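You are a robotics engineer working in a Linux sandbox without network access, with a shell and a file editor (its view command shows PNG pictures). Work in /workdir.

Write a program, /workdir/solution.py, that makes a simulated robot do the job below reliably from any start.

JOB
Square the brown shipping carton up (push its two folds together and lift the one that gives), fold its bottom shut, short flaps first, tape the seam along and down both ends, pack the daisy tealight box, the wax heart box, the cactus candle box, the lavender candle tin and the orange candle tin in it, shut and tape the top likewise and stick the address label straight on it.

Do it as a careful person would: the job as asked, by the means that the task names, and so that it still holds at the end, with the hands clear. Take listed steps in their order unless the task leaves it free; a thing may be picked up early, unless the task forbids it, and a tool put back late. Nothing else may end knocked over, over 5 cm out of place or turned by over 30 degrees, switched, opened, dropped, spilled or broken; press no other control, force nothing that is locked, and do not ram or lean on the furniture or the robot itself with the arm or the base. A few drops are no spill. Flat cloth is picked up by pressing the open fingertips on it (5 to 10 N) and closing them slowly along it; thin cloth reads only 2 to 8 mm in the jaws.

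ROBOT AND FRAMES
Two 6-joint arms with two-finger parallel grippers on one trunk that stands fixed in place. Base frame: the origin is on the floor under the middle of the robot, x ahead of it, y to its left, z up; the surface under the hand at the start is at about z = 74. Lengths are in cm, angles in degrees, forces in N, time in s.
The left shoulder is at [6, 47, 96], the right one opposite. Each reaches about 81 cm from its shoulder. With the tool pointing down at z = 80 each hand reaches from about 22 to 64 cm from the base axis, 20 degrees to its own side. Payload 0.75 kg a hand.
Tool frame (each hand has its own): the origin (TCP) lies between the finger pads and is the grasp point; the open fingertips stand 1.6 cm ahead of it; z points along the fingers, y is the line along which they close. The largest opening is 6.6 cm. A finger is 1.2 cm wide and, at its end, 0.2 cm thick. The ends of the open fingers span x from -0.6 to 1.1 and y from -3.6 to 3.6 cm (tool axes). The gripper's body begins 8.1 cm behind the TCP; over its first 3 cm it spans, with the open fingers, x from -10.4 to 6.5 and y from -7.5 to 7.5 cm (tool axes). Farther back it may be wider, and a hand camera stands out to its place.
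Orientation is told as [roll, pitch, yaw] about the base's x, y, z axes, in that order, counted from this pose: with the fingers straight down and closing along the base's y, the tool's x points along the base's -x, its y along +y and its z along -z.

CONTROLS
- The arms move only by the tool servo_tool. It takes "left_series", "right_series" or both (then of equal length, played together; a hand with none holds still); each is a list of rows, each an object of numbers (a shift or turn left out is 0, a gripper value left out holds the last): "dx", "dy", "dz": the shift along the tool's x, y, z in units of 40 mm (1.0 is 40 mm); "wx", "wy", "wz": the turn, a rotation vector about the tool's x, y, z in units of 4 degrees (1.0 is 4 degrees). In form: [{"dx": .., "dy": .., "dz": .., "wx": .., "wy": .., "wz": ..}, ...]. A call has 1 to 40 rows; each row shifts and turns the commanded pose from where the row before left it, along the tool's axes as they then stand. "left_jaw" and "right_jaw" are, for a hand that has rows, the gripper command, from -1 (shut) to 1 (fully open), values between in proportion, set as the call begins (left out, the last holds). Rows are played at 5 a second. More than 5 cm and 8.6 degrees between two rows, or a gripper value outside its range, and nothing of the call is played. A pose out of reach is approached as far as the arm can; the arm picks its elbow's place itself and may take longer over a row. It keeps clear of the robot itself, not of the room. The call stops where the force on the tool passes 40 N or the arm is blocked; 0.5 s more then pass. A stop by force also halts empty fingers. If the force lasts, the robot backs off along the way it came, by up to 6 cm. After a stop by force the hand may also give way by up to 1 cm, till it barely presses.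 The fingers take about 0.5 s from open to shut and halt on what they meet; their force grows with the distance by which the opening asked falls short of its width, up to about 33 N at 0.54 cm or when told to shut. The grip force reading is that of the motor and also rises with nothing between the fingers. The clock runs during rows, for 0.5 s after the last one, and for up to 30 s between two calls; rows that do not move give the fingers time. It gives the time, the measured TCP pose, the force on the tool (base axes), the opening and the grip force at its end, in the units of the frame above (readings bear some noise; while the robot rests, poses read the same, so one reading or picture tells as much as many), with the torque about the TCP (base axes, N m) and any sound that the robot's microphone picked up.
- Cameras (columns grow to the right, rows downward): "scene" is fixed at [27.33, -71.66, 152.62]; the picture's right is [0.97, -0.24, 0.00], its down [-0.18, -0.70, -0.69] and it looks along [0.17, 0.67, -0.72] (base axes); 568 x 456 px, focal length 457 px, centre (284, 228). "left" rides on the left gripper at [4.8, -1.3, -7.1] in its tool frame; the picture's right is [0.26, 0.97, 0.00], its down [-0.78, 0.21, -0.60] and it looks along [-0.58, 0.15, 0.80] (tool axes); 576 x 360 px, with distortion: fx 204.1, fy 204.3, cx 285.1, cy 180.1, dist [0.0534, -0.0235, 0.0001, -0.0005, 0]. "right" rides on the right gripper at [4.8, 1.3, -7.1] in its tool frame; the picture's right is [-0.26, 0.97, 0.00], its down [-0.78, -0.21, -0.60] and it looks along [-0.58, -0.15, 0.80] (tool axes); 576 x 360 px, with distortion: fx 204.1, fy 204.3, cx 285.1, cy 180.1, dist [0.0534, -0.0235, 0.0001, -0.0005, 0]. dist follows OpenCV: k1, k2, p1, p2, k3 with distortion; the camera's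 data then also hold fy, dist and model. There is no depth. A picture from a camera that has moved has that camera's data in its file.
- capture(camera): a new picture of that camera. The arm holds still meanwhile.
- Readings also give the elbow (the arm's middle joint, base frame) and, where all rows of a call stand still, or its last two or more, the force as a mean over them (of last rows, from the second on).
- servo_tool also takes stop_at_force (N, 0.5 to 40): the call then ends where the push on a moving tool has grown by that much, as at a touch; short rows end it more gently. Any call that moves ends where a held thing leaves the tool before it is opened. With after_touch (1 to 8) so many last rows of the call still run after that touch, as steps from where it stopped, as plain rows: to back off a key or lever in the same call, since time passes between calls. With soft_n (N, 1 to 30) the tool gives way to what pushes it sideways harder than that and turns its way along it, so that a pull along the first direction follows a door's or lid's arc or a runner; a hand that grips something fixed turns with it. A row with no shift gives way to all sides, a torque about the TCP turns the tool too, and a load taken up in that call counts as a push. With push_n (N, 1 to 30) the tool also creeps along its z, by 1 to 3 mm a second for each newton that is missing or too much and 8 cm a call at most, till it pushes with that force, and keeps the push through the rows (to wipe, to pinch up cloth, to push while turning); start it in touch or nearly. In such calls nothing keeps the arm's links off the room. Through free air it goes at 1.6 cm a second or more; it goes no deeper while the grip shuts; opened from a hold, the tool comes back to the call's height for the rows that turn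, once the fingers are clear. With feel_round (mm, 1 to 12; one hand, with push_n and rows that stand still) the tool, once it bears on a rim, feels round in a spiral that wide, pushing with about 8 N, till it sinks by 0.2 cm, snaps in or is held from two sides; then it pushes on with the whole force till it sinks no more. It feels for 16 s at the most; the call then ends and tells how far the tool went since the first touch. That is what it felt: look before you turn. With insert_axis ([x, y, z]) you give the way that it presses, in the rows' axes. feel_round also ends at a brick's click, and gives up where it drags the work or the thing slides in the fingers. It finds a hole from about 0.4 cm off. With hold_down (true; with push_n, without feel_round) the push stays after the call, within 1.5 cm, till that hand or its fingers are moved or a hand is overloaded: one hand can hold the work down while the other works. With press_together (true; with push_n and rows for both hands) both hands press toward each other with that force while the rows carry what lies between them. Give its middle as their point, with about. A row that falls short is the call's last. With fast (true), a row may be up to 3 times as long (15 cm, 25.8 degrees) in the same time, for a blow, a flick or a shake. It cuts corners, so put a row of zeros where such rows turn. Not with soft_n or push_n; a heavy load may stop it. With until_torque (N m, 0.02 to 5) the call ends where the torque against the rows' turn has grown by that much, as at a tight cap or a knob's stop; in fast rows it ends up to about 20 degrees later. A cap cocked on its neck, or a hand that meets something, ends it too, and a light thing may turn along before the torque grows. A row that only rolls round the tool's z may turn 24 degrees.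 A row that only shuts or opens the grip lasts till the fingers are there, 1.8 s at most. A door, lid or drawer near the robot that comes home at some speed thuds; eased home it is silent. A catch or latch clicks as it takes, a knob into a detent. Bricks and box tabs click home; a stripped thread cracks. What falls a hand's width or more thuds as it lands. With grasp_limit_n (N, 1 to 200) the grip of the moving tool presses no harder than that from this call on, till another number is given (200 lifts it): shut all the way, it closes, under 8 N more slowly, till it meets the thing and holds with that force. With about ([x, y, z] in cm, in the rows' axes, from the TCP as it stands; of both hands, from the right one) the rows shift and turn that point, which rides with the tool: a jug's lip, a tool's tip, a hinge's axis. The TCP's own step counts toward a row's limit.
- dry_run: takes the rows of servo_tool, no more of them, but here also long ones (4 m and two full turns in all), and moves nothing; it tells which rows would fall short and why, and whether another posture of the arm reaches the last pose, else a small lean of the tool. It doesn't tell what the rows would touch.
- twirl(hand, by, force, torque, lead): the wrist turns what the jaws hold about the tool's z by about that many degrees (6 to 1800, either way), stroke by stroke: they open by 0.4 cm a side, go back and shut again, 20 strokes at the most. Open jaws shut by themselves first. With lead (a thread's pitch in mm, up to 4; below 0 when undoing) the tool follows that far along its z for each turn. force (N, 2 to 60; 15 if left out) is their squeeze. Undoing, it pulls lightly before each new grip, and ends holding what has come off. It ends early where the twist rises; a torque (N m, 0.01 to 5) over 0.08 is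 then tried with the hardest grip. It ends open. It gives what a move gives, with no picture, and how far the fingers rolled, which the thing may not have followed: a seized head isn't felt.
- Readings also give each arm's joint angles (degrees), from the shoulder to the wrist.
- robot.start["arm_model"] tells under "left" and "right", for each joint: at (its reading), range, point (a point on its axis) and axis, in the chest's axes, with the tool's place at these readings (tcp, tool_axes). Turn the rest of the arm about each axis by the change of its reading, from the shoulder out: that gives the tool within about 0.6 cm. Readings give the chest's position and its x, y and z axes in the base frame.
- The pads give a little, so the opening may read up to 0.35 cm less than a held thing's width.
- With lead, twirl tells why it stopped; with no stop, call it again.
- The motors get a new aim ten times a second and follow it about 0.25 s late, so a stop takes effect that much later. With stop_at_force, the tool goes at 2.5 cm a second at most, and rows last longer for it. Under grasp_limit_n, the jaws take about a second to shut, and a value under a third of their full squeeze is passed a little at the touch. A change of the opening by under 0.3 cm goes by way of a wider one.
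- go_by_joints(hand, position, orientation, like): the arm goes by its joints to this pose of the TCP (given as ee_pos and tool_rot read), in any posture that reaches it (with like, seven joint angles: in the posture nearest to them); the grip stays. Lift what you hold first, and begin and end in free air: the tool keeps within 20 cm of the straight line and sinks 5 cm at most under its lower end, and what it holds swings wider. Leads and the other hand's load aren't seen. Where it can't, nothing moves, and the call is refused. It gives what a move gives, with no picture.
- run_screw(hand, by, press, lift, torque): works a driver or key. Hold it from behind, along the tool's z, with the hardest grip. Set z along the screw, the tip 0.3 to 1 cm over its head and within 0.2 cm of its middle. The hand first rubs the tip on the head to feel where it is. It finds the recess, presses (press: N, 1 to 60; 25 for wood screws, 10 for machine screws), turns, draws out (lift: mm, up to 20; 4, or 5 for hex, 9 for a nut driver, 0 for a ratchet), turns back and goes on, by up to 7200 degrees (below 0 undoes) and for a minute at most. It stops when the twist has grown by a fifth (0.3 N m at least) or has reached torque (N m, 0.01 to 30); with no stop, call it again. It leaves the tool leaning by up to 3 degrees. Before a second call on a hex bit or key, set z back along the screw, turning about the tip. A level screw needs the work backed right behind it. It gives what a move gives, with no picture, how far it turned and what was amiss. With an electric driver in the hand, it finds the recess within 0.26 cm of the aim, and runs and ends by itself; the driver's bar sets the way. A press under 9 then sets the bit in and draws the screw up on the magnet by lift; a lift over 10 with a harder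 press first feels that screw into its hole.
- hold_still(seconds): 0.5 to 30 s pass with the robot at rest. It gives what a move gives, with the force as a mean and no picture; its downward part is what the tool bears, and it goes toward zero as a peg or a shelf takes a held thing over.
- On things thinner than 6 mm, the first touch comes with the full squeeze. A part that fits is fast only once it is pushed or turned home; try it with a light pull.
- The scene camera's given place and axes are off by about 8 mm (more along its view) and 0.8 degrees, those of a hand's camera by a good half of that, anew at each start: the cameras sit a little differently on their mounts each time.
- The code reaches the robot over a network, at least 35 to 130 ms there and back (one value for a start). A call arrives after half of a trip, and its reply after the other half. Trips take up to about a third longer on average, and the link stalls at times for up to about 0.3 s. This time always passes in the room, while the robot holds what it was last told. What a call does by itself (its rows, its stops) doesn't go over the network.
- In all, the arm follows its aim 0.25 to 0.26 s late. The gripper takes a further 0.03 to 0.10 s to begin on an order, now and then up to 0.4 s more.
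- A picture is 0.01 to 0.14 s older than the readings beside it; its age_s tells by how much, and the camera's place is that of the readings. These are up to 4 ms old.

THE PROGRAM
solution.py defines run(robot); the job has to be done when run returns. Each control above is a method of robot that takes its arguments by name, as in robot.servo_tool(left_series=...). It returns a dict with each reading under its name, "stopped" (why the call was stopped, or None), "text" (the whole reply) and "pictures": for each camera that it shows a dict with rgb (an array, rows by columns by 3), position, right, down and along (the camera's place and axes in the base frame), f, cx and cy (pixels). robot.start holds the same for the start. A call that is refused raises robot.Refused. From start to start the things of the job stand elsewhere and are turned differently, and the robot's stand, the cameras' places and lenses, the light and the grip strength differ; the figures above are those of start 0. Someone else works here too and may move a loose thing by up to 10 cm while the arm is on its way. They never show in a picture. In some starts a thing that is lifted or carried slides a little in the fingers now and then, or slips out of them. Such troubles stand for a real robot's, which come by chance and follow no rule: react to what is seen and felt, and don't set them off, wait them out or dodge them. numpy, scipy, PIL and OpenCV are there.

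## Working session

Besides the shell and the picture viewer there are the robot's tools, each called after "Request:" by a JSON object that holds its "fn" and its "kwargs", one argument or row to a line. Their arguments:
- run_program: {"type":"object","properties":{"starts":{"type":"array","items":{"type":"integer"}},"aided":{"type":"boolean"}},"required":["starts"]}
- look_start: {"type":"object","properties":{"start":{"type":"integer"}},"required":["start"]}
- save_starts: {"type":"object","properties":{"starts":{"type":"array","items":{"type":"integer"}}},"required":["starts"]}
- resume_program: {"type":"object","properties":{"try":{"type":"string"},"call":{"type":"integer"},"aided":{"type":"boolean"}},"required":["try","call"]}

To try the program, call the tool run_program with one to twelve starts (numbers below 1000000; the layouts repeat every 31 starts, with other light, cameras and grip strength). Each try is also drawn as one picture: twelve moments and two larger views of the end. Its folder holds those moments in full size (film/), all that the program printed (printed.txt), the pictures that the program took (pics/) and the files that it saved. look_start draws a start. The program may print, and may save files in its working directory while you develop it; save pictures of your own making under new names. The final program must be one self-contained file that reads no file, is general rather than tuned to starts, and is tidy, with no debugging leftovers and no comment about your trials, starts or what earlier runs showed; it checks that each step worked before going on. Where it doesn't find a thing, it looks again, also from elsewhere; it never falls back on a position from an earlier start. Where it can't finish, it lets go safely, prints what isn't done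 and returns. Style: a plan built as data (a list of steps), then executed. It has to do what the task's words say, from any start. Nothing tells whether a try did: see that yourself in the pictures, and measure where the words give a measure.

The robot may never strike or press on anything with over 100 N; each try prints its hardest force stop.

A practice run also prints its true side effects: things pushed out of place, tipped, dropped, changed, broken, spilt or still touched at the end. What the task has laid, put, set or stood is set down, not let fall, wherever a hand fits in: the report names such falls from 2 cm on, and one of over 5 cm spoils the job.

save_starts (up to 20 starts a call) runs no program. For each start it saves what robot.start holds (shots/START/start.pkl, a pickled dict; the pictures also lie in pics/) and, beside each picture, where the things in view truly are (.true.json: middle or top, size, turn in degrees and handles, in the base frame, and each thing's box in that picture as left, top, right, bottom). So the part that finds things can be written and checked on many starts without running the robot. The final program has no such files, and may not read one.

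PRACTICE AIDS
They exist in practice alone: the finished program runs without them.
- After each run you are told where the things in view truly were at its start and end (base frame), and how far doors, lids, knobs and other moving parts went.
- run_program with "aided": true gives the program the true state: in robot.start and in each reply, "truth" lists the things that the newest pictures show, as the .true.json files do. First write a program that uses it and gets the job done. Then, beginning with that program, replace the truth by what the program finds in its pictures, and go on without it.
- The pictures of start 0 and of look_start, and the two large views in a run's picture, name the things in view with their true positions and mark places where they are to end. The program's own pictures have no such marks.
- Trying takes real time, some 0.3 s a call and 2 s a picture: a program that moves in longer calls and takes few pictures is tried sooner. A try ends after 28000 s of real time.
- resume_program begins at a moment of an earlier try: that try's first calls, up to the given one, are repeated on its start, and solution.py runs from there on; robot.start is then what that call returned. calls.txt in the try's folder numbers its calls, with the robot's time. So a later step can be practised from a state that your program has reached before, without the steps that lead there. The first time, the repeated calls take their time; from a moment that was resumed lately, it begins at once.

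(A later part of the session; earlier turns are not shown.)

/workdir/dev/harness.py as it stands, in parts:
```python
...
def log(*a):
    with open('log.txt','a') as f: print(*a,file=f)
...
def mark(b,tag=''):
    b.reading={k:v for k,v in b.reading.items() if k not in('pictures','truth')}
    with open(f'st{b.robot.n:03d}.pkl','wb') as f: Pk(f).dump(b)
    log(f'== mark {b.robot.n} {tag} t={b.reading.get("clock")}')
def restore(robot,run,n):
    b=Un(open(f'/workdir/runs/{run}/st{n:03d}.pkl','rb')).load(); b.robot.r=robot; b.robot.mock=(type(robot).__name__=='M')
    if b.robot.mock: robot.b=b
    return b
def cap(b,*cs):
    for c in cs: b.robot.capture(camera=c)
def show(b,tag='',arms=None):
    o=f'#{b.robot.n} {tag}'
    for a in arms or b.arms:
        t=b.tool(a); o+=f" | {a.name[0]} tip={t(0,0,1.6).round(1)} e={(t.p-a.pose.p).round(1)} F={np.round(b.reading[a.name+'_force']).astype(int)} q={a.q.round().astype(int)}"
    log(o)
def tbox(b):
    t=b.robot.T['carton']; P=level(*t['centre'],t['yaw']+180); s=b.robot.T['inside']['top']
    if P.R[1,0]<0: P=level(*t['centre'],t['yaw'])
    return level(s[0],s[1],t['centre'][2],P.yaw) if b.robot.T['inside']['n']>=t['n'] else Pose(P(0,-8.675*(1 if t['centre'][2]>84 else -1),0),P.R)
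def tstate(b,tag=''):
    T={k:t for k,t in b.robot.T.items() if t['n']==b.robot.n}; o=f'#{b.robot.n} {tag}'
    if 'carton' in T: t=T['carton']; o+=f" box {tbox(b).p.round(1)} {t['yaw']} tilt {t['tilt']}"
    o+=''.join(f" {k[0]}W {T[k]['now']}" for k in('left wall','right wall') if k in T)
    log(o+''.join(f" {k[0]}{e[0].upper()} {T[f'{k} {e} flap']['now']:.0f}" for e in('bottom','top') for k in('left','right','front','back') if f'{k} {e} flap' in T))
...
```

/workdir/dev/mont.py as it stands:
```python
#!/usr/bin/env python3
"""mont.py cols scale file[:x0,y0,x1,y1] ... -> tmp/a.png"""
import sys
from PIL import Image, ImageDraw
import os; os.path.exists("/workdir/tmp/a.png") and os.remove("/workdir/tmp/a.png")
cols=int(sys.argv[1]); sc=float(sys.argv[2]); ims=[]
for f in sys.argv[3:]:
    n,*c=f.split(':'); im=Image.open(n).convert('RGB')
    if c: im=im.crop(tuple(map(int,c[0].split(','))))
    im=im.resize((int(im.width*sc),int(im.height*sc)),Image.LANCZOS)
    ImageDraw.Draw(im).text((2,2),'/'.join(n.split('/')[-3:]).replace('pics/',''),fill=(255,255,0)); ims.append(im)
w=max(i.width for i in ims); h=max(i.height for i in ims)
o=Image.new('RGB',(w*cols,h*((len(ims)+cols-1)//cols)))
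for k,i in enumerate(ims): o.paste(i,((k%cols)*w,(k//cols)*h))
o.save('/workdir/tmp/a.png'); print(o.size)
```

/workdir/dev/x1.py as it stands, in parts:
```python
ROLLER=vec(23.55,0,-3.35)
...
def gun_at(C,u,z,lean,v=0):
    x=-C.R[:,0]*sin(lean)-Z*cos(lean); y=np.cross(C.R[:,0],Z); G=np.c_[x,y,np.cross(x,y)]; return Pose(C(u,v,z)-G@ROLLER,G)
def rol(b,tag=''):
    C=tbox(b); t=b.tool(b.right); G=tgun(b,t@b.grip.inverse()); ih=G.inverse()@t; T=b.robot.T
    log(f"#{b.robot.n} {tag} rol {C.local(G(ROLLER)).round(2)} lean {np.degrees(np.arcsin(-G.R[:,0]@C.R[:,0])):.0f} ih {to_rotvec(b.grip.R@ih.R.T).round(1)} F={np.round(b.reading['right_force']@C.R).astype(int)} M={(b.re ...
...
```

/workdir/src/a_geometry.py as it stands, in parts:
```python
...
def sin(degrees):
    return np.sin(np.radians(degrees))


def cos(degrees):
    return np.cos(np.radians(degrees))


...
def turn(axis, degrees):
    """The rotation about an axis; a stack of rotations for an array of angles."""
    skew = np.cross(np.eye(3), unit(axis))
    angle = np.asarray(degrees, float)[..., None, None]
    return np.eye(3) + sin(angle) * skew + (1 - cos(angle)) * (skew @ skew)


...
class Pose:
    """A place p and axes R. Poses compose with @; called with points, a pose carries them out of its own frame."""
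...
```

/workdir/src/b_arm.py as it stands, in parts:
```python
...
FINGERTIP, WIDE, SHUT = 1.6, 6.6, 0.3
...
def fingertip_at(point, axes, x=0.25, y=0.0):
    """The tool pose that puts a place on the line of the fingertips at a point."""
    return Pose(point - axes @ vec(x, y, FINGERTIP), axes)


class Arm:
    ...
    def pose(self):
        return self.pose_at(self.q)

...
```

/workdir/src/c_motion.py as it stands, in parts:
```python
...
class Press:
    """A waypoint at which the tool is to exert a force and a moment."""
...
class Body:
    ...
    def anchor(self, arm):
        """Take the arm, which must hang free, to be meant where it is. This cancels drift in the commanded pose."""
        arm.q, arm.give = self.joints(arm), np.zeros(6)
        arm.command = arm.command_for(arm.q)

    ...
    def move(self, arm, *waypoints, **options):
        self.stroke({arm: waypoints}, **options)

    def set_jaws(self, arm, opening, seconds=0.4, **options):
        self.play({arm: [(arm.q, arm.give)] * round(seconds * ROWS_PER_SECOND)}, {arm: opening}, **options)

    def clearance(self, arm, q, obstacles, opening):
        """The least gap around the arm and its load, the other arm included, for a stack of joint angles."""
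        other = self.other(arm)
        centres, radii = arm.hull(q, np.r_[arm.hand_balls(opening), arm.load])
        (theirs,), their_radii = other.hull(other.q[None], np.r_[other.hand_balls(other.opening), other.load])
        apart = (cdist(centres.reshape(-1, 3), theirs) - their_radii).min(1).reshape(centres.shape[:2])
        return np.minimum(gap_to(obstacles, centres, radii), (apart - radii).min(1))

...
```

View /workdir/tmp/a.png

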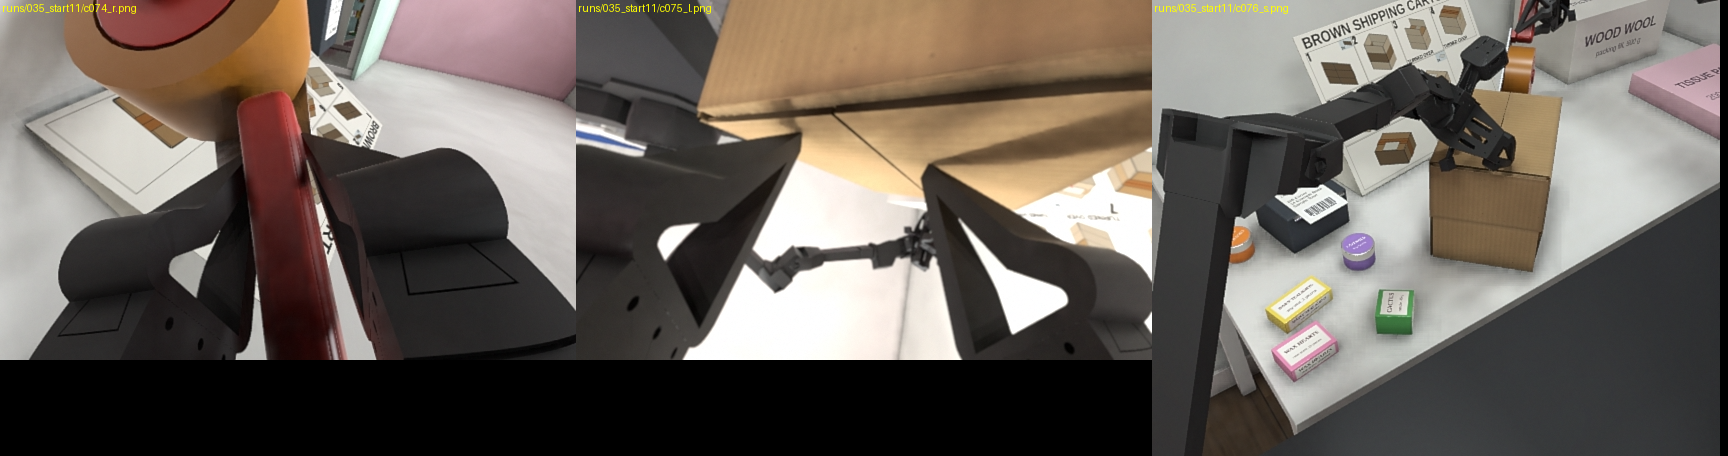

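```bash
cd /workdir
cat > dev/x2.py <<'E'
def tape_point(b,C,u,z,phi,lean,N,D,v=0):
    U=C.R[:,0]; n=-U*sin(phi)-Z*cos(phi); t=U*cos(phi)-Z*sin(phi)
    G=gun_at(C,u+1.1*sin(phi),z+1.1*cos(phi),lean,v); P=G@b.grip; F=N*n+D*t
    M=(np.cross(G(ROLLER)-P.p,F)+np.cross(G(11.5,0,1.5)-P.p,2.8*Z))/100
    return Press(Pose(P.p,turn(G.R[:,1],M@G.R[:,1]/KG)@P.R),F+2.8*Z,M)
KG=.4; E,H=12.35,5.225
def relocate(b,C,u=4,v=-6.3,N=10):
    L=b.left; R=L.pose.R
    b.move(L,fingertip_at(C(7.5,0,H+2),R)); b.anchor(L); tstate(b,'left off'); b.set_jaws(L,SHUT); b.move(L,fingertip_at(C(u,v,H+1.5),R)); b.anchor(L); cap(b,'scene'); tstate(b)
    P=fingertip_at(C(u,v,H),R,.85); b.move(L,P,Press(P,-N*Z),speed=2); show(b,arms=[L])
def main(robot):
    b=restore(robot,'035_start11',76); R=b.right; C=tbox(b)
    def go(*a,**k): b.move(R,tape_point(b,C,*a),speed=3,turn_rate=15,**k); rol(b,a)
    go(-E,.2,-90,-55,0,0); go(-E,.2,-90,-55,3,0)
    for z in(1.5,3,H): go(-E,z,-90,-55,3,2)
    for phi in(-67,-45,-22,0): go(-E,H,phi,max(-55,phi-10),4,2)
    for u in(-9,-6,-2): go(u,H,0,-10,5,2)
    relocate(b,C); mark(b)
    for u in(3,8,E): go(u,H,0,-10,5,2)
    mark(b)
    for phi in(22,45,67,90): go(E,H,phi,min(57,phi-10),4,2)
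    for z in(3.5,2,.2): go(E,z,90,57,3,2)
    log(b.clearance(R,R.q[None],[],2.2)); cap(b,'scene'); mark(b)
    for l in(48,42,36,30): go(E,.2,90,l,3,1)
    go(E+3,2,90,30,0,0); cap(b,'scene'); mark(b)
E
N=3 dev/b x1.py x2.py
```

```text
#109 (15.35, 2, 90, 30, 0, 0) rol [16.34  0.    2.04] lean 30 ih [-0. -0. -0.] F=[15 13 -4] M=[-0.2   0.22 -0.2 ] e1=0.0 w=2.19 box [ 41.6 -15.4] 132 90 [90, 90]  rip
== mark 110  t=222.0
wall 0 cpu 3
```

Request:
{"fn": "resume_program", "kwargs": {
  "try": "035_start11",
  "call": 76,
  "aided": true
}}

```text
start 11: the program ran to its end; ended at 222 s after 34 calls; force stops 0; side effects: parcel back bottom is still touched; parcel gun is still touched; picture: runs/036_start11/film.png
truly, at the start (base frame, cm): brown shipping carton middle [41.7, -11.5, 74.2], turned -84.0 degrees; daisy tealight box middle [42.2, 21.9, 75.2], turned -75.0 degrees; brown shipping carton inside top [37.3, -11.9, 82.8], turned -84.0 degrees; wax heart box middle [33.7, 25.1, 75.3], turned -82.0 degrees; cactus candle box middle [31.8, 11.5, 76.0], turned -38.0 degrees; lavender candle tin middle [46.2, 9.4, 75.9], turned -85.0 degrees; orange candle tin middle [59.5, 24.9, 75.9], turned 122.0 degrees; address label middle [57.1, 12.1, 81.5], turned -80.0 degrees; brown shipping carton left bottom flap middle [32.4, -8.9, 74.9], turned to 0.0 degrees (shut 90.0, open 0.0); brown shipping carton front bottom flap middle [32.4, -12.4, 74.2], turned to 0.0 degrees (shut 90.0, open 0.0); brown shipping carton left wall middle [41.4, -8.0, 74.9], turned to 2.0 degrees (shut 90.0, open 0.0); brown shipping carton back bottom flap middle [34.0, -29.3, 75.2], turned to 0.0 degrees (shut 90.0, open 0.0); brown shipping carton left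 top flap middle [50.3, -7.1, 74.9], turned to 0.0 degrees (shut 90.0, open 0.0); label feeder middle [59.7, 12.6, 77.7], turned -80.0 degrees; brown shipping carton front top flap middle [51.1, -10.6, 74.2], turned to 0.0 degrees (shut 90.0, open 0.0); brown shipping carton back wall middle [43.4, -28.4, 75.2], turned to 178.0 degrees (shut 90.0, open 0.0)
truly, at the end (base frame, cm): brown shipping carton middle [35.5, -21.1, 87.6], turned -48.0 degrees; daisy tealight box middle [42.2, 21.9, 75.2], turned -75.0 degrees; brown shipping carton inside top [41.9, -15.4, 92.1], turned -48.0 degrees; wax heart box middle [33.7, 25.1, 75.3], turned -82.0 degrees; cactus candle box middle [31.8, 11.5, 76.0], turned -38.0 degrees; lavender candle tin middle [46.2, 9.4, 75.9], turned -85.0 degrees; orange candle tin middle [59.5, 24.9, 75.9], turned 122.0 degrees; address label middle [57.1, 12.1, 81.5], turned -80.0 degrees; brown shipping carton back bottom flap middle [45.2, -12.4, 92.7], turned to 90.2 degrees (shut 90.0, open 0.0); red tape gun middle [28.3, -1.1, 105.4], turned -60.0 degrees; brown shipping carton left bottom flap middle [36.7, -9.5, 92.3], turned to 89.9 degrees (shut 90.0, open 0.0); brown shipping carton back wall middle [48.4, -9.6, 87.6], turned to 89.9 degrees (shut 90.0, open 0.0); brown shipping carton front bottom flap middle [38.7, -18.3, 92.7], turned to 89.6 degrees (shut 90.0, open 0.0); brown shipping carton left wall middle [33.8, -6.2, 87.6], turned to 90.1 degrees (shut 90.0, open 0.0); brown shipping carton back top flap middle [48.3, -9.6, 78.3], turned to 1.6 degrees (shut 90.0, open 0.0); brown shipping carton left top flap middle [33.8, -6.2, 78.6], turned to -0.0 degrees (shut 90.0, open 0.0)
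truly, parts that move: brown shipping carton left bottom flap turns from 90 (shut) to 0 (open) degrees: 0 at the start, 0 to 90 on the way, 89.9 at the end; brown shipping carton front bottom flap turns from 90 (shut) to 0 (open) degrees: 0 at the start, 0 to 90.3 on the way, 89.6 at the end; brown shipping carton left wall turns from 90 (shut) to 0 (open) degrees: 2 at the start, 2 to 90.2 on the way, 90.1 at the end; brown shipping carton back bottom flap turns from 90 (shut) to 0 (open) degrees: 0 at the start, 0 to 90.3 on the way, 90.2 at the end; brown shipping carton left top flap turns from 90 (shut) to 0 (open) degrees: 0 at the start, 0 to 0 on the way, -0 at the end; brown shipping carton front top flap turns from 90 (shut) to 0 (open) degrees: 0 at the start, 0 to 6 on the way, 4.8 at the end; brown shipping carton back wall turns from 90 (shut) to 0 (open) degrees: 178 at the start, 89.8 to 178 on the way, 89.9 at the end; brown shipping carton back top flap turns from 90 (shut) to 0 (open) degrees: -0.2 at the start, -0.2 to 1.6 on the way, 1.6 at the end
```

```bash
cd /workdir; dev/lg; dev/mont.py 3 1 $(ls $(dev/last)c[01]*.png | tail -3)
```

```text
#77 (-12.35, 0.2, -90, -55, 0, 0) rol [-13.44 0.36 0.68] lean -55 ih [-0.4 0. -0.8] F=[-21 -16 -5] M=[-0.03 0.21 0.2] e1=-0.1 w=2.16 box [41.6 -15.4] 132 90 [90, 90] 
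#78 (-12.35, 0.2, -90, -55, 3, 0) rol [-13.31 0.24 0.7] lean -55 ih [0.1 -0.2 -0.5] F=[-4 1 -4] M=[-0.06 0.83 -0.39] e1=0.7 w=2.17 box [41.6 -15.4] 132 90 [90, 90] rip
#79 (-12.35, 1.5, -90, -55, 3, 2) rol [-13.38 0.37 1.76] lean -56 ih [-0.1 -1.5 -0.3] F=[-2 1 -10] M=[-0.06 1.02 -0.25] e1=0.7 w=2.2 box [41.4 -15.1] 132 90 [90, 90] rip
#80 (-12.35, 3, -90, -55, 3, 2) rol [-13.46 0.37 4.] lean -55 ih [-0. -2.1 -0.2] F=[-6 -3 -10] M=[-0.05 0.78 -0.24] e1=0.7 w=2.2 box [41.4 -15.1] 132 90 [90, 90] 
#81 (-12.35, 5.225, -90, -55, 3, 2) rol [-12.11 0.24 6.93] lean -56 ih [1. -1.8 0.1] F=[-20 -16 -4] M=[0.09 0.19 0.19] e1=0.1 w=2.2 box [41.7 -15.4] 132 90 [90, 90] rip
#82 (-12.35, 5.225, -67, -55, 4, 2) rol [-11.96 0.4 6.89] lean -55 ih [-0.1 -2.2 -0.1] F=[-20 -17 -2] M=[-0.01 0.02 0.16] e1=0.1 w=2.2 box [41.7 -15.4] 132 90 [90, 90] 
#83 (-12.35, 5.225, -45, -55, 4, 2) rol [-11.89 0.19 6.59] lean -55 ih [0.9 -1.3 -0.1] F=[-20 -17 -3] M=[-0.03 -0.12 0.2] e1=0.1 w=2.2 box [41.7 -15.4] 132 90 [90, 90] 
#84 (-12.35, 5.225, -22, -32, 4, 2) rol [-11.65 0.36 6.49] lean -33 ih [0.4 -0.7 -0.1] F=[-13 -14 0] M=[0.05 -0.17 0.19] e1=0.2 w=2.17 box [41.7 -15.4] 132 90 [90, 90] 
#85 (-12.35, 5.225, 0, -10, 4, 2) rol [-11.21 0.59 6.45] lean -11 ih [-0. -0.3 -0.6] F=[-9 -12 3] M=[0.14 -0.33 0.13] e1=0.1 w=2.17 box [41.7 -15.4] 132 90 [90, 90] 
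#86 (-9, 5.225, 0, -10, 5, 2) rol [-8.02 0.56 6.45] lean -11 ih [-0. 0. -0.4] F=[-7 -13 4] M=[0.17 -0.32 0.14] e1=0.3 w=2.17 box [41.7 -15.4] 132 90 [90, 90] 
#87 (-6, 5.225, 0, -10, 5, 2) rol [-4.98 0.65 6.45] lean -11 ih [-0. -0. -0.3] F=[-6 -12 4] M=[0.16 -0.28 0.15] e1=0.3 w=2.17 box [41.7 -15.4] 132 90 [90, 90] 
 TEXT 88 ['heard: snap']
#88 (-2, 5.225, 0, -10, 5, 2) rol [-1.25 0.58 6.49] lean -11 ih [0. -0.2 -0.6] F=[-5 -13 4] M=[0.19 -0.29 0.12] e1=0.3 w=2.17 box [41.7 -15.4] 132 90 [90, 90] snap
#89 left off box [41.7 -15.3 87.6] -48.0 tilt 90 lW 90.1 lB 90 fB 90 bB 90 lT -0 bT 1
#92 box [41.7 -15.3 87.6] -48.0 tilt 90 lW 90.1 lB 90 fB 90 bB 90 lT -0 bT 1
#93 | l tip=[43.7 -8.9 93.7] e=[0.1 -0.1 0.2] F=[-12 14 16] q=[47 45 53 36 50 -56]
== mark 93 t=191.4
#94 (3, 5.225, 0, -10, 5, 2) rol [3.94 0.82 6.55] lean -11 ih [0. 0.1 -0.4] F=[-4 -13 4] M=[0.25 -0.25 0.08] e1=0.4 w=2.17 box [41.7 -15.4] 132 90 [90, 90] 
 TEXT 95 ['heard: snap, rip']
#95 (8, 5.225, 0, -10, 5, 2) rol [8.88 0.67 6.49] lean -11 ih [-0. -0.3 -0.1] F=[-3 -9 2] M=[0.26 -0.28 0.04] e1=0.2 w=2.17 box [41.7 -15.4] 132 90 [90, 90] snap, rip
#96 (12.35, 5.225, 0, -10, 5, 2) rol [13.08 0.89 6.44] lean -10 ih [0. -0. -0.4] F=[-1 0 -3] M=[0.25 0.01 0.06] e1=-0.0 w=2.17 box [41.7 -15.4] 132 90 [90, 90] rip
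== mark 96 t=198.5
#97 (12.35, 5.225, 22, 12, 4, 2) rol [13.42 0.89 5.87] lean 12 ih [-0.1 -0.2 -0.5] F=[-5 11 -11] M=[-0.19 -0.29 0.12] e1=-0.1 w=2.17 box [41.7 -15.4] 132 90 [90, 90] 
#98 (12.35, 5.225, 45, 35, 4, 2) rol [13.14 0.5 5.71] lean 35 ih [0.2 0. -0.1] F=[-10 12 -10] M=[-0.09 -0.43 0.17] e1=-0.4 w=2.16 box [41.7 -15.4] 132 90 [90, 90] 
#99 (12.35, 5.225, 67, 57, 4, 2) rol [12.81 0.51 5.68] lean 57 ih [0.2 -0.3 -1.2] F=[-13 11 -6] M=[-0.03 -0.45 0.24] e1=-0.4 w=2.16 box [41.7 -15.4] 132 90 [90, 90] 
#100 (12.35, 5.225, 90, 57, 4, 2) rol [12.63 0.58 5.84] lean 59 ih [-0. -0.4 -1.1] F=[-8 7 -3] M=[-0.05 -0.61 0.26] e1=-0.8 w=2.17 box [41.7 -15.4] 132 90 [90, 90] 
#101 (12.35, 3.5, 90, 57, 3, 2) rol [12.92 0.31 5.61] lean 61 ih [0.4 -1.1 -1.7] F=[12 -4 10] M=[0.04 0.69 -0.24] e1=-1.3 w=2.21 box [41.8 -15.4] 132 90 [90, 90] 
#102 (12.35, 2, 90, 57, 3, 2) rol [12.92 0.4 5.61] lean 65 ih [0.2 -5.2 -2.6] F=[17 -5 13] M=[0.17 0.77 -0.2] e1=-2.0 w=2.26 box [41.8 -15.4] 132 90 [90, 90] 
#103 (12.35, 0.2, 90, 57, 3, 2) rol [12.69 0.4 5.78] lean 68 ih [0. -7.4 -3.3] F=[19 -5 19] M=[0.19 1.43 -0.29] e1=-2.5 w=2.32 box [41.8 -15.4] 132 90 [90, 90] 
[4.27]
== mark 104 t=213.5
#105 (12.35, 0.2, 90, 48, 3, 1) rol [12.82 0.54 5.76] lean 56 ih [-1.2 -6.5 -4.1] F=[21 -8 13] M=[-0.03 0.51 -0.18] e1=-2.4 w=2.3 box [41.8 -15.5] 132 90 [90, 90] 
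#106 (12.35, 0.2, 90, 42, 3, 1) rol [12.92 0.49 5.65] lean 48 ih [-1.1 -4.5 -4.5] F=[20 -8 16] M=[-0.07 0.47 -0.14] e1=-2.2 w=2.27 box [41.8 -15.5] 132 90 [90, 90] 
#107 (12.35, 0.2, 90, 36, 3, 1) rol [13.85 1.21 3.77] lean 36 ih [-0.5 0.5 -5.4] F=[4 -2 -2] M=[-0.22 -0.58 0.06] e1=-1.3 w=2.17 box [41.8 -15.5] 132 90 [90, 90] 
 TEXT 108 ['heard: snap']
#108 (12.35, 0.2, 90, 30, 3, 1) rol [13.85 1.61 2.63] lean 30 ih [0.9 1.1 -5.9] F=[12 -6 6] M=[-0.05 -0.19 -0.16] e1=-1.2 w=2.19 box [41.9 -15.4] 132 90 [90, 90] snap
#109 (15.35, 2, 90, 30, 0, 0) rol [17.21 1.97 2.97] lean 29 ih [0.3 0.6 -5.9] F=[-9 12 -8] M=[-0.26 -0.22 0.14] e1=-0.3 w=2.18 box [41.9 -15.4] 132 90 [90, 90] 
== mark 110 t=221.4
wall 67 cpu 3
(1704, 456)
```

View /workdir/tmp/a.png

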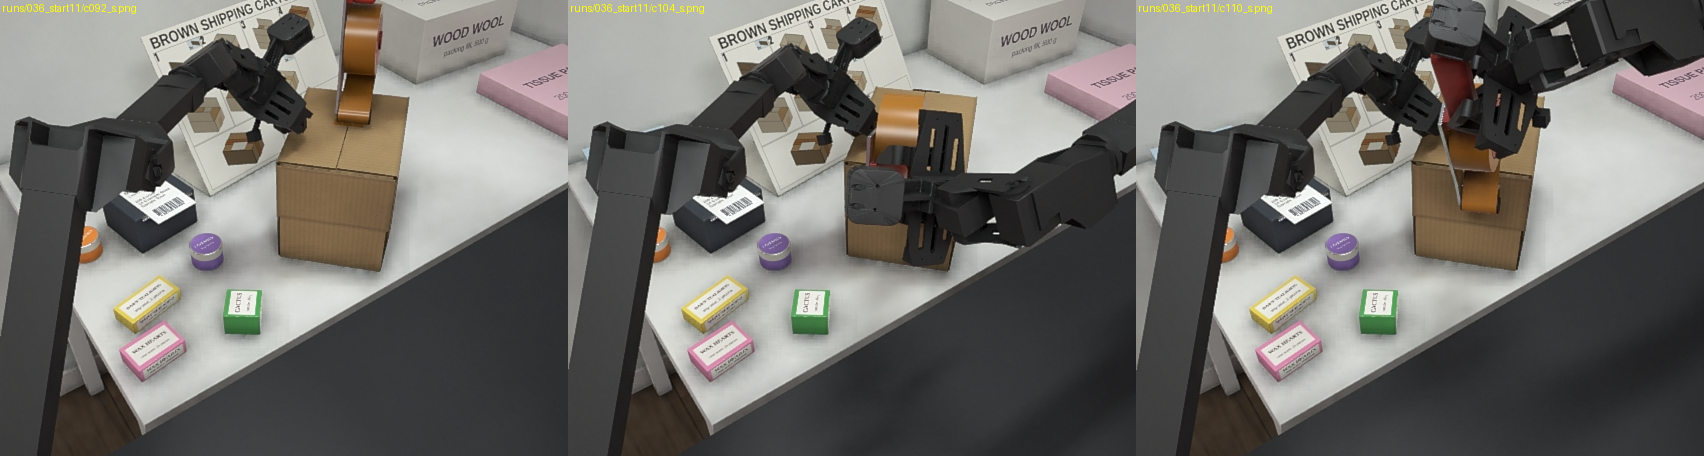

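```bash
cd /workdir && ls && ls src dev
```

```text
dev
pics
runs
shots
solution.py
src
start0
tmp
dev:
b
cal1.py
cal2.py
cal3.py
camu.py
core.py
core2.py
e1.py
e10.py
e11.py
e12.py
e13.py
e2.py
e3.py
e4.py
e5.py
e6.py
e7.py
e8.py
e9.py
gunrec.py
harness.py
last
lg
lib0.py
mk
mock.py
mock2.py
mont.py
steps.py
x1.py
x2.py

src:
a_geometry.py
b_arm.py
c_motion.py
```

```bash
cd /workdir && cat src/a_geometry.py src/b_arm.py
```

```text
"""Erect a flat shipping carton, tape its bottom, pack five goods, tape the top and stick the label on.

Lengths are in cm, angles in degrees, forces in N and torques in N m. PLAN, at the end of the file, lists the steps.
"""
import itertools
from dataclasses import dataclass, field, replace

import cv2
import numpy as np
from scipy.optimize import least_squares
from scipy.spatial.distance import cdist
from scipy.spatial.transform import Rotation


class Trouble(Exception):
    """A step did not work out."""


# ---------------------------------------------------------------------------------------------------------------------
# Geometry
# ---------------------------------------------------------------------------------------------------------------------

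X, Y, Z = np.eye(3)
SIDES = (1, -1)
TABLE = 74.0


def vec(*values):
    return np.array(values, float)


def unit(a):
    return a / np.linalg.norm(a, axis=-1, keepdims=True)


def sin(degrees):
    return np.sin(np.radians(degrees))


def cos(degrees):
    return np.cos(np.radians(degrees))


def atan2(y, x):
    return np.degrees(np.arctan2(y, x))


def wrap(degrees, period=360):
    return (degrees + period / 2) % period - period / 2


def turn(axis, degrees):
    """The rotation about an axis; a stack of rotations for an array of angles."""
    skew = np.cross(np.eye(3), unit(axis))
    angle = np.asarray(degrees, float)[..., None, None]
    return np.eye(3) + sin(angle) * skew + (1 - cos(angle)) * (skew @ skew)


def from_rotvec(degrees):
    return Rotation.from_rotvec(np.radians(degrees)).as_matrix()


def to_rotvec(axes):
    return np.degrees(Rotation.from_matrix(axes).as_rotvec())


def angle_between(a, b):
    """The angle of the turn between two sets of axes, or stacks of them."""
    return np.degrees(np.arccos(np.clip(((a * b).sum((-1, -2)) - 1) / 2, -1, 1)))


def axes_along(z, y):
    """Axes with the given z and a y as near as can be to the given one."""
    z = unit(z)
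    y = unit(y - z * (z @ y))
    return np.c_[np.cross(y, z), y, z]


class Pose:
    """A place p and axes R. Poses compose with @; called with points, a pose carries them out of its own frame."""

    def __init__(self, p=(0, 0, 0), R=np.eye(3)):
        self.p, self.R = np.array(p, float), np.array(R, float)

    def __matmul__(self, other):
        return Pose(self(other.p), self.R @ other.R)

    def __call__(self, *points):
        return self.p + np.asarray(points[0] if len(points) == 1 else points, float) @ self.R.T

    def local(self, points):
        return (points - self.p) @ self.R

    def inverse(self):
        return Pose(-self.p @ self.R, self.R.T)

    def shifted(self, by):
        return Pose(self.p + by, self.R)

    def toward(self, other, share):
        return Pose(self.p + share * (other.p - self.p), self.R @ from_rotvec(share * to_rotvec(self.R.T @ other.R)))

    @property
    def yaw(self):
        return atan2(self.R[1, 0], self.R[0, 0])


def level(x, y, z, yaw):
    return Pose((x, y, z), turn(Z, yaw))


@dataclass
class Block:
    """A box-shaped obstacle."""
    pose: Pose
    half: tuple

    def distance(self, points):
        beyond = np.abs(self.pose.local(points)) - self.half
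        return np.linalg.norm(np.maximum(beyond, 0), axis=-1) + np.minimum(beyond.max(-1), 0)


# ---------------------------------------------------------------------------------------------------------------------
# The arms: kinematics, hull, softness
# ---------------------------------------------------------------------------------------------------------------------

UPPER_ARM, FOREARM, HAND, ELBOW_KINK = 30.59, 30.0, 20.0, 11.3
REACH = 59.8
JOINT_LOW, JOINT_HIGH = vec(-80, -60, 20, -168, -100, -168), vec(120, 69, 172, 168, 122, 168)
STIFFNESS = vec(2.0, 2.7, 4.5, 1.3, 1.0, 0.3)  # N m per degree
FINGERTIP, WIDE, SHUT = 1.6, 6.6, 0.3
POINTING_DOWN = np.diag([-1.0, 1.0, -1.0])


def fingertip_at(point, axes, x=0.25, y=0.0):
    """The tool pose that puts a place on the line of the fingertips at a point."""
    return Pose(point - axes @ vec(x, y, FINGERTIP), axes)


class Arm:
    """One arm. Joint angles and poses are true ones: readings plus the errors that calibration has found."""

    def __init__(self, name):
        self.name = name
        self.sign = 1 if name == "right" else -1
        self.zero_error = np.zeros(6)
        self.base_error = np.zeros(3)
        self.q = np.zeros(6)          # where the joints are meant to be
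        self.give = np.zeros(6)       # how far beyond that they are commanded, in order to press
        self.rubbing = np.zeros(6)    # which way each joint's friction is loaded, from -1 to 1
        self.command = Pose()         # the pose that the robot was last told, in its own reckoning
        self.opening = WIDE
        self.load = np.zeros((0, 4))  # balls (x, y, z, radius) that cover the held thing, in the tool frame

    @property
    def shoulder(self):
        return vec(6, -47 * self.sign, 96) + self.base_error

    def links(self, q):
        """Elbow, wrist and tool axes for joint angles, or for a stack of them."""
        waist = turn(Z, self.sign * q[..., 0])
        elbow = self.shoulder + UPPER_ARM * (waist @ turn(Y, q[..., 1] + ELBOW_KINK))[..., 2]
        forearm = waist @ turn(Y, q[..., 1] + q[..., 2])
        tool = forearm @ turn(Z, self.sign * q[..., 3]) @ turn(Y, q[..., 4]) @ turn(Z, self.sign * q[..., 5])
        return elbow, elbow + FOREARM * forearm[..., 2], tool

    def pose_at(self, q):
        _, wrist, tool = self.links(q)
        return Pose(wrist + HAND * tool[:, 2], tool)

    @property
    def pose(self):
        return self.pose_at(self.q)

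    def solve(self, p, R):
        """Joint angles, with the wrist bent downward, and the shoulder-to-wrist distance for stacks of tool poses."""
        wrist = p - HAND * R[..., 2] - self.shoulder
        stretch = np.linalg.norm(wrist, axis=-1)
        heading = atan2(wrist[..., 1], wrist[..., 0])
        bend = np.degrees(np.arccos(np.clip(
            (stretch ** 2 - UPPER_ARM ** 2 - FOREARM ** 2) / (2 * UPPER_ARM * FOREARM), -1, 1)))
        lean = (atan2(np.hypot(wrist[..., 0], wrist[..., 1]), wrist[..., 2])
                - atan2(FOREARM * sin(bend), UPPER_ARM + FOREARM * cos(bend)))
        rest = np.swapaxes(turn(Z, heading) @ turn(Y, lean + bend), -1, -2) @ R
        return np.stack([self.sign * heading, lean - ELBOW_KINK, bend + ELBOW_KINK,
                         self.sign * atan2(rest[..., 1, 2], rest[..., 0, 2]),
                         np.degrees(np.arccos(np.clip(rest[..., 2, 2], -1, 1))),
                         self.sign * atan2(rest[..., 2, 1], -rest[..., 2, 0])], -1), stretch

    def joints_for(self, pose, like=None):
        """Joint angles for a pose; with like, in that one of the wrist's two postures which is nearer to these."""
        q, stretch = self.solve(pose.p, pose.R)
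        if like is not None:
            flipped = vec(*q[:3], wrap(q[3] + 180), -q[4], wrap(q[5] + 180))
            q = min(q, flipped, key=lambda option: np.abs(option - like).sum())
        if stretch > REACH or (q < JOINT_LOW).any() or (q > JOINT_HIGH).any():
            raise Trouble(f"the {self.name} arm does not reach {pose.p.round(1)} (joints {q.round()})")
        return q

    @staticmethod
    def comfort(q, stretch):
        """How far postures are from the arm's limits and from a straight wrist, on the scale of a clearance."""
        wrist_limit = np.where(np.abs(q[..., 5]) > 125, 100, 120)
        return np.min([(REACH - 0.3 - stretch) * 0.7, (68 - q[..., 1]) / 3, (150 - np.abs(q[..., 3])) / 8,
                       (q[..., 4] - 10) / 8, (wrist_limit - q[..., 4]) / 5, (165 - np.abs(q[..., 5])) / 8], 0)

    def give_for(self, q, force, moment):
        """How far beyond q the joints must be commanded for the tool to exert a force and a moment."""
        _, wrist, tool = self.links(q + np.r_[np.zeros((1, 6)), np.eye(6) * 0.01])
        places = (wrist + HAND * tool[..., 2]) / 100
        work = (places[1:] - places[0]) @ force + np.radians(to_rotvec(tool[1:] @ tool[0].T)) @ moment
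        return work / np.radians(0.01) / STIFFNESS

    def command_for(self, q):
        """The pose to tell the robot so that the joints, which sag and stick, come to rest at q."""
        elbow, wrist, tool = self.links(q)
        outward = turn(Z, self.sign * q[0])[:, 0]
        weight = (0.079 * (elbow - self.shoulder) + 0.113 * (wrist - self.shoulder) + 0.74 * tool[:, 2]) @ outward
        friction = vec(0.12, 0.65 + 0.11 * abs(weight), 0.5, 0.25, 0.3, 0.3)
        sag = vec(0, -0.2 * weight, 0.1, 0, -0.15, 0)
        return self.pose_at(q - self.zero_error + sag + friction * self.rubbing).shifted(-self.base_error)

    def hand_balls(self, opening):
        """Balls (x, y, z, radius) that cover the hand, in the tool frame."""
        finger = [(0.25, 0.2, 0.9, 0.7), (0.2, 0.5, -1.3, 1.0), (0.1, 0.9, -3.5, 1.5), (-1.2, 1.3, -6, 1.5),
                  (1.2, 1.3, -6, 1.5)]
        fingers = [(x, side * (opening / 2 + y), z, radius) for x, y, z, radius in finger for side in SIDES]
        rail = [(x, y, -9.3, 1.7) for x in (-2, 2) for y in (-6, -3, 0, 3, 6)]
        bracket = [(x, y, z, 1.8) for x, z in ((-8, -12.2), (-10.2, -11.3)) for y in (-1.2, 1.2)]
        rest = [(-5, 0, -12.3, 2.4), (4.9, 1.3 * self.sign, -8.4, 1.8), (0, 0, -13, 3.2), (0, 0, -17, 3.4),
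                (0, 0, -20, 3.6)]
        return np.array(fingers + rail + bracket + rest)

    def hull(self, q, balls):
        """Centres and radii of balls that cover the hand and the arm, for a stack of joint angles."""
        elbow, wrist, tool = self.links(q)
        hand = wrist[:, None] + (balls[:, :3] + HAND * Z) @ np.swapaxes(tool, 1, 2)
        shares = np.linspace(0, 1, 7)[1:, None]
        forearm = wrist[:, None] + (elbow - wrist)[:, None] * shares
        return np.concatenate([hand, forearm], 1), np.r_[balls[:, 3], 3, 3, 3, 3.5, 4, 5]
```

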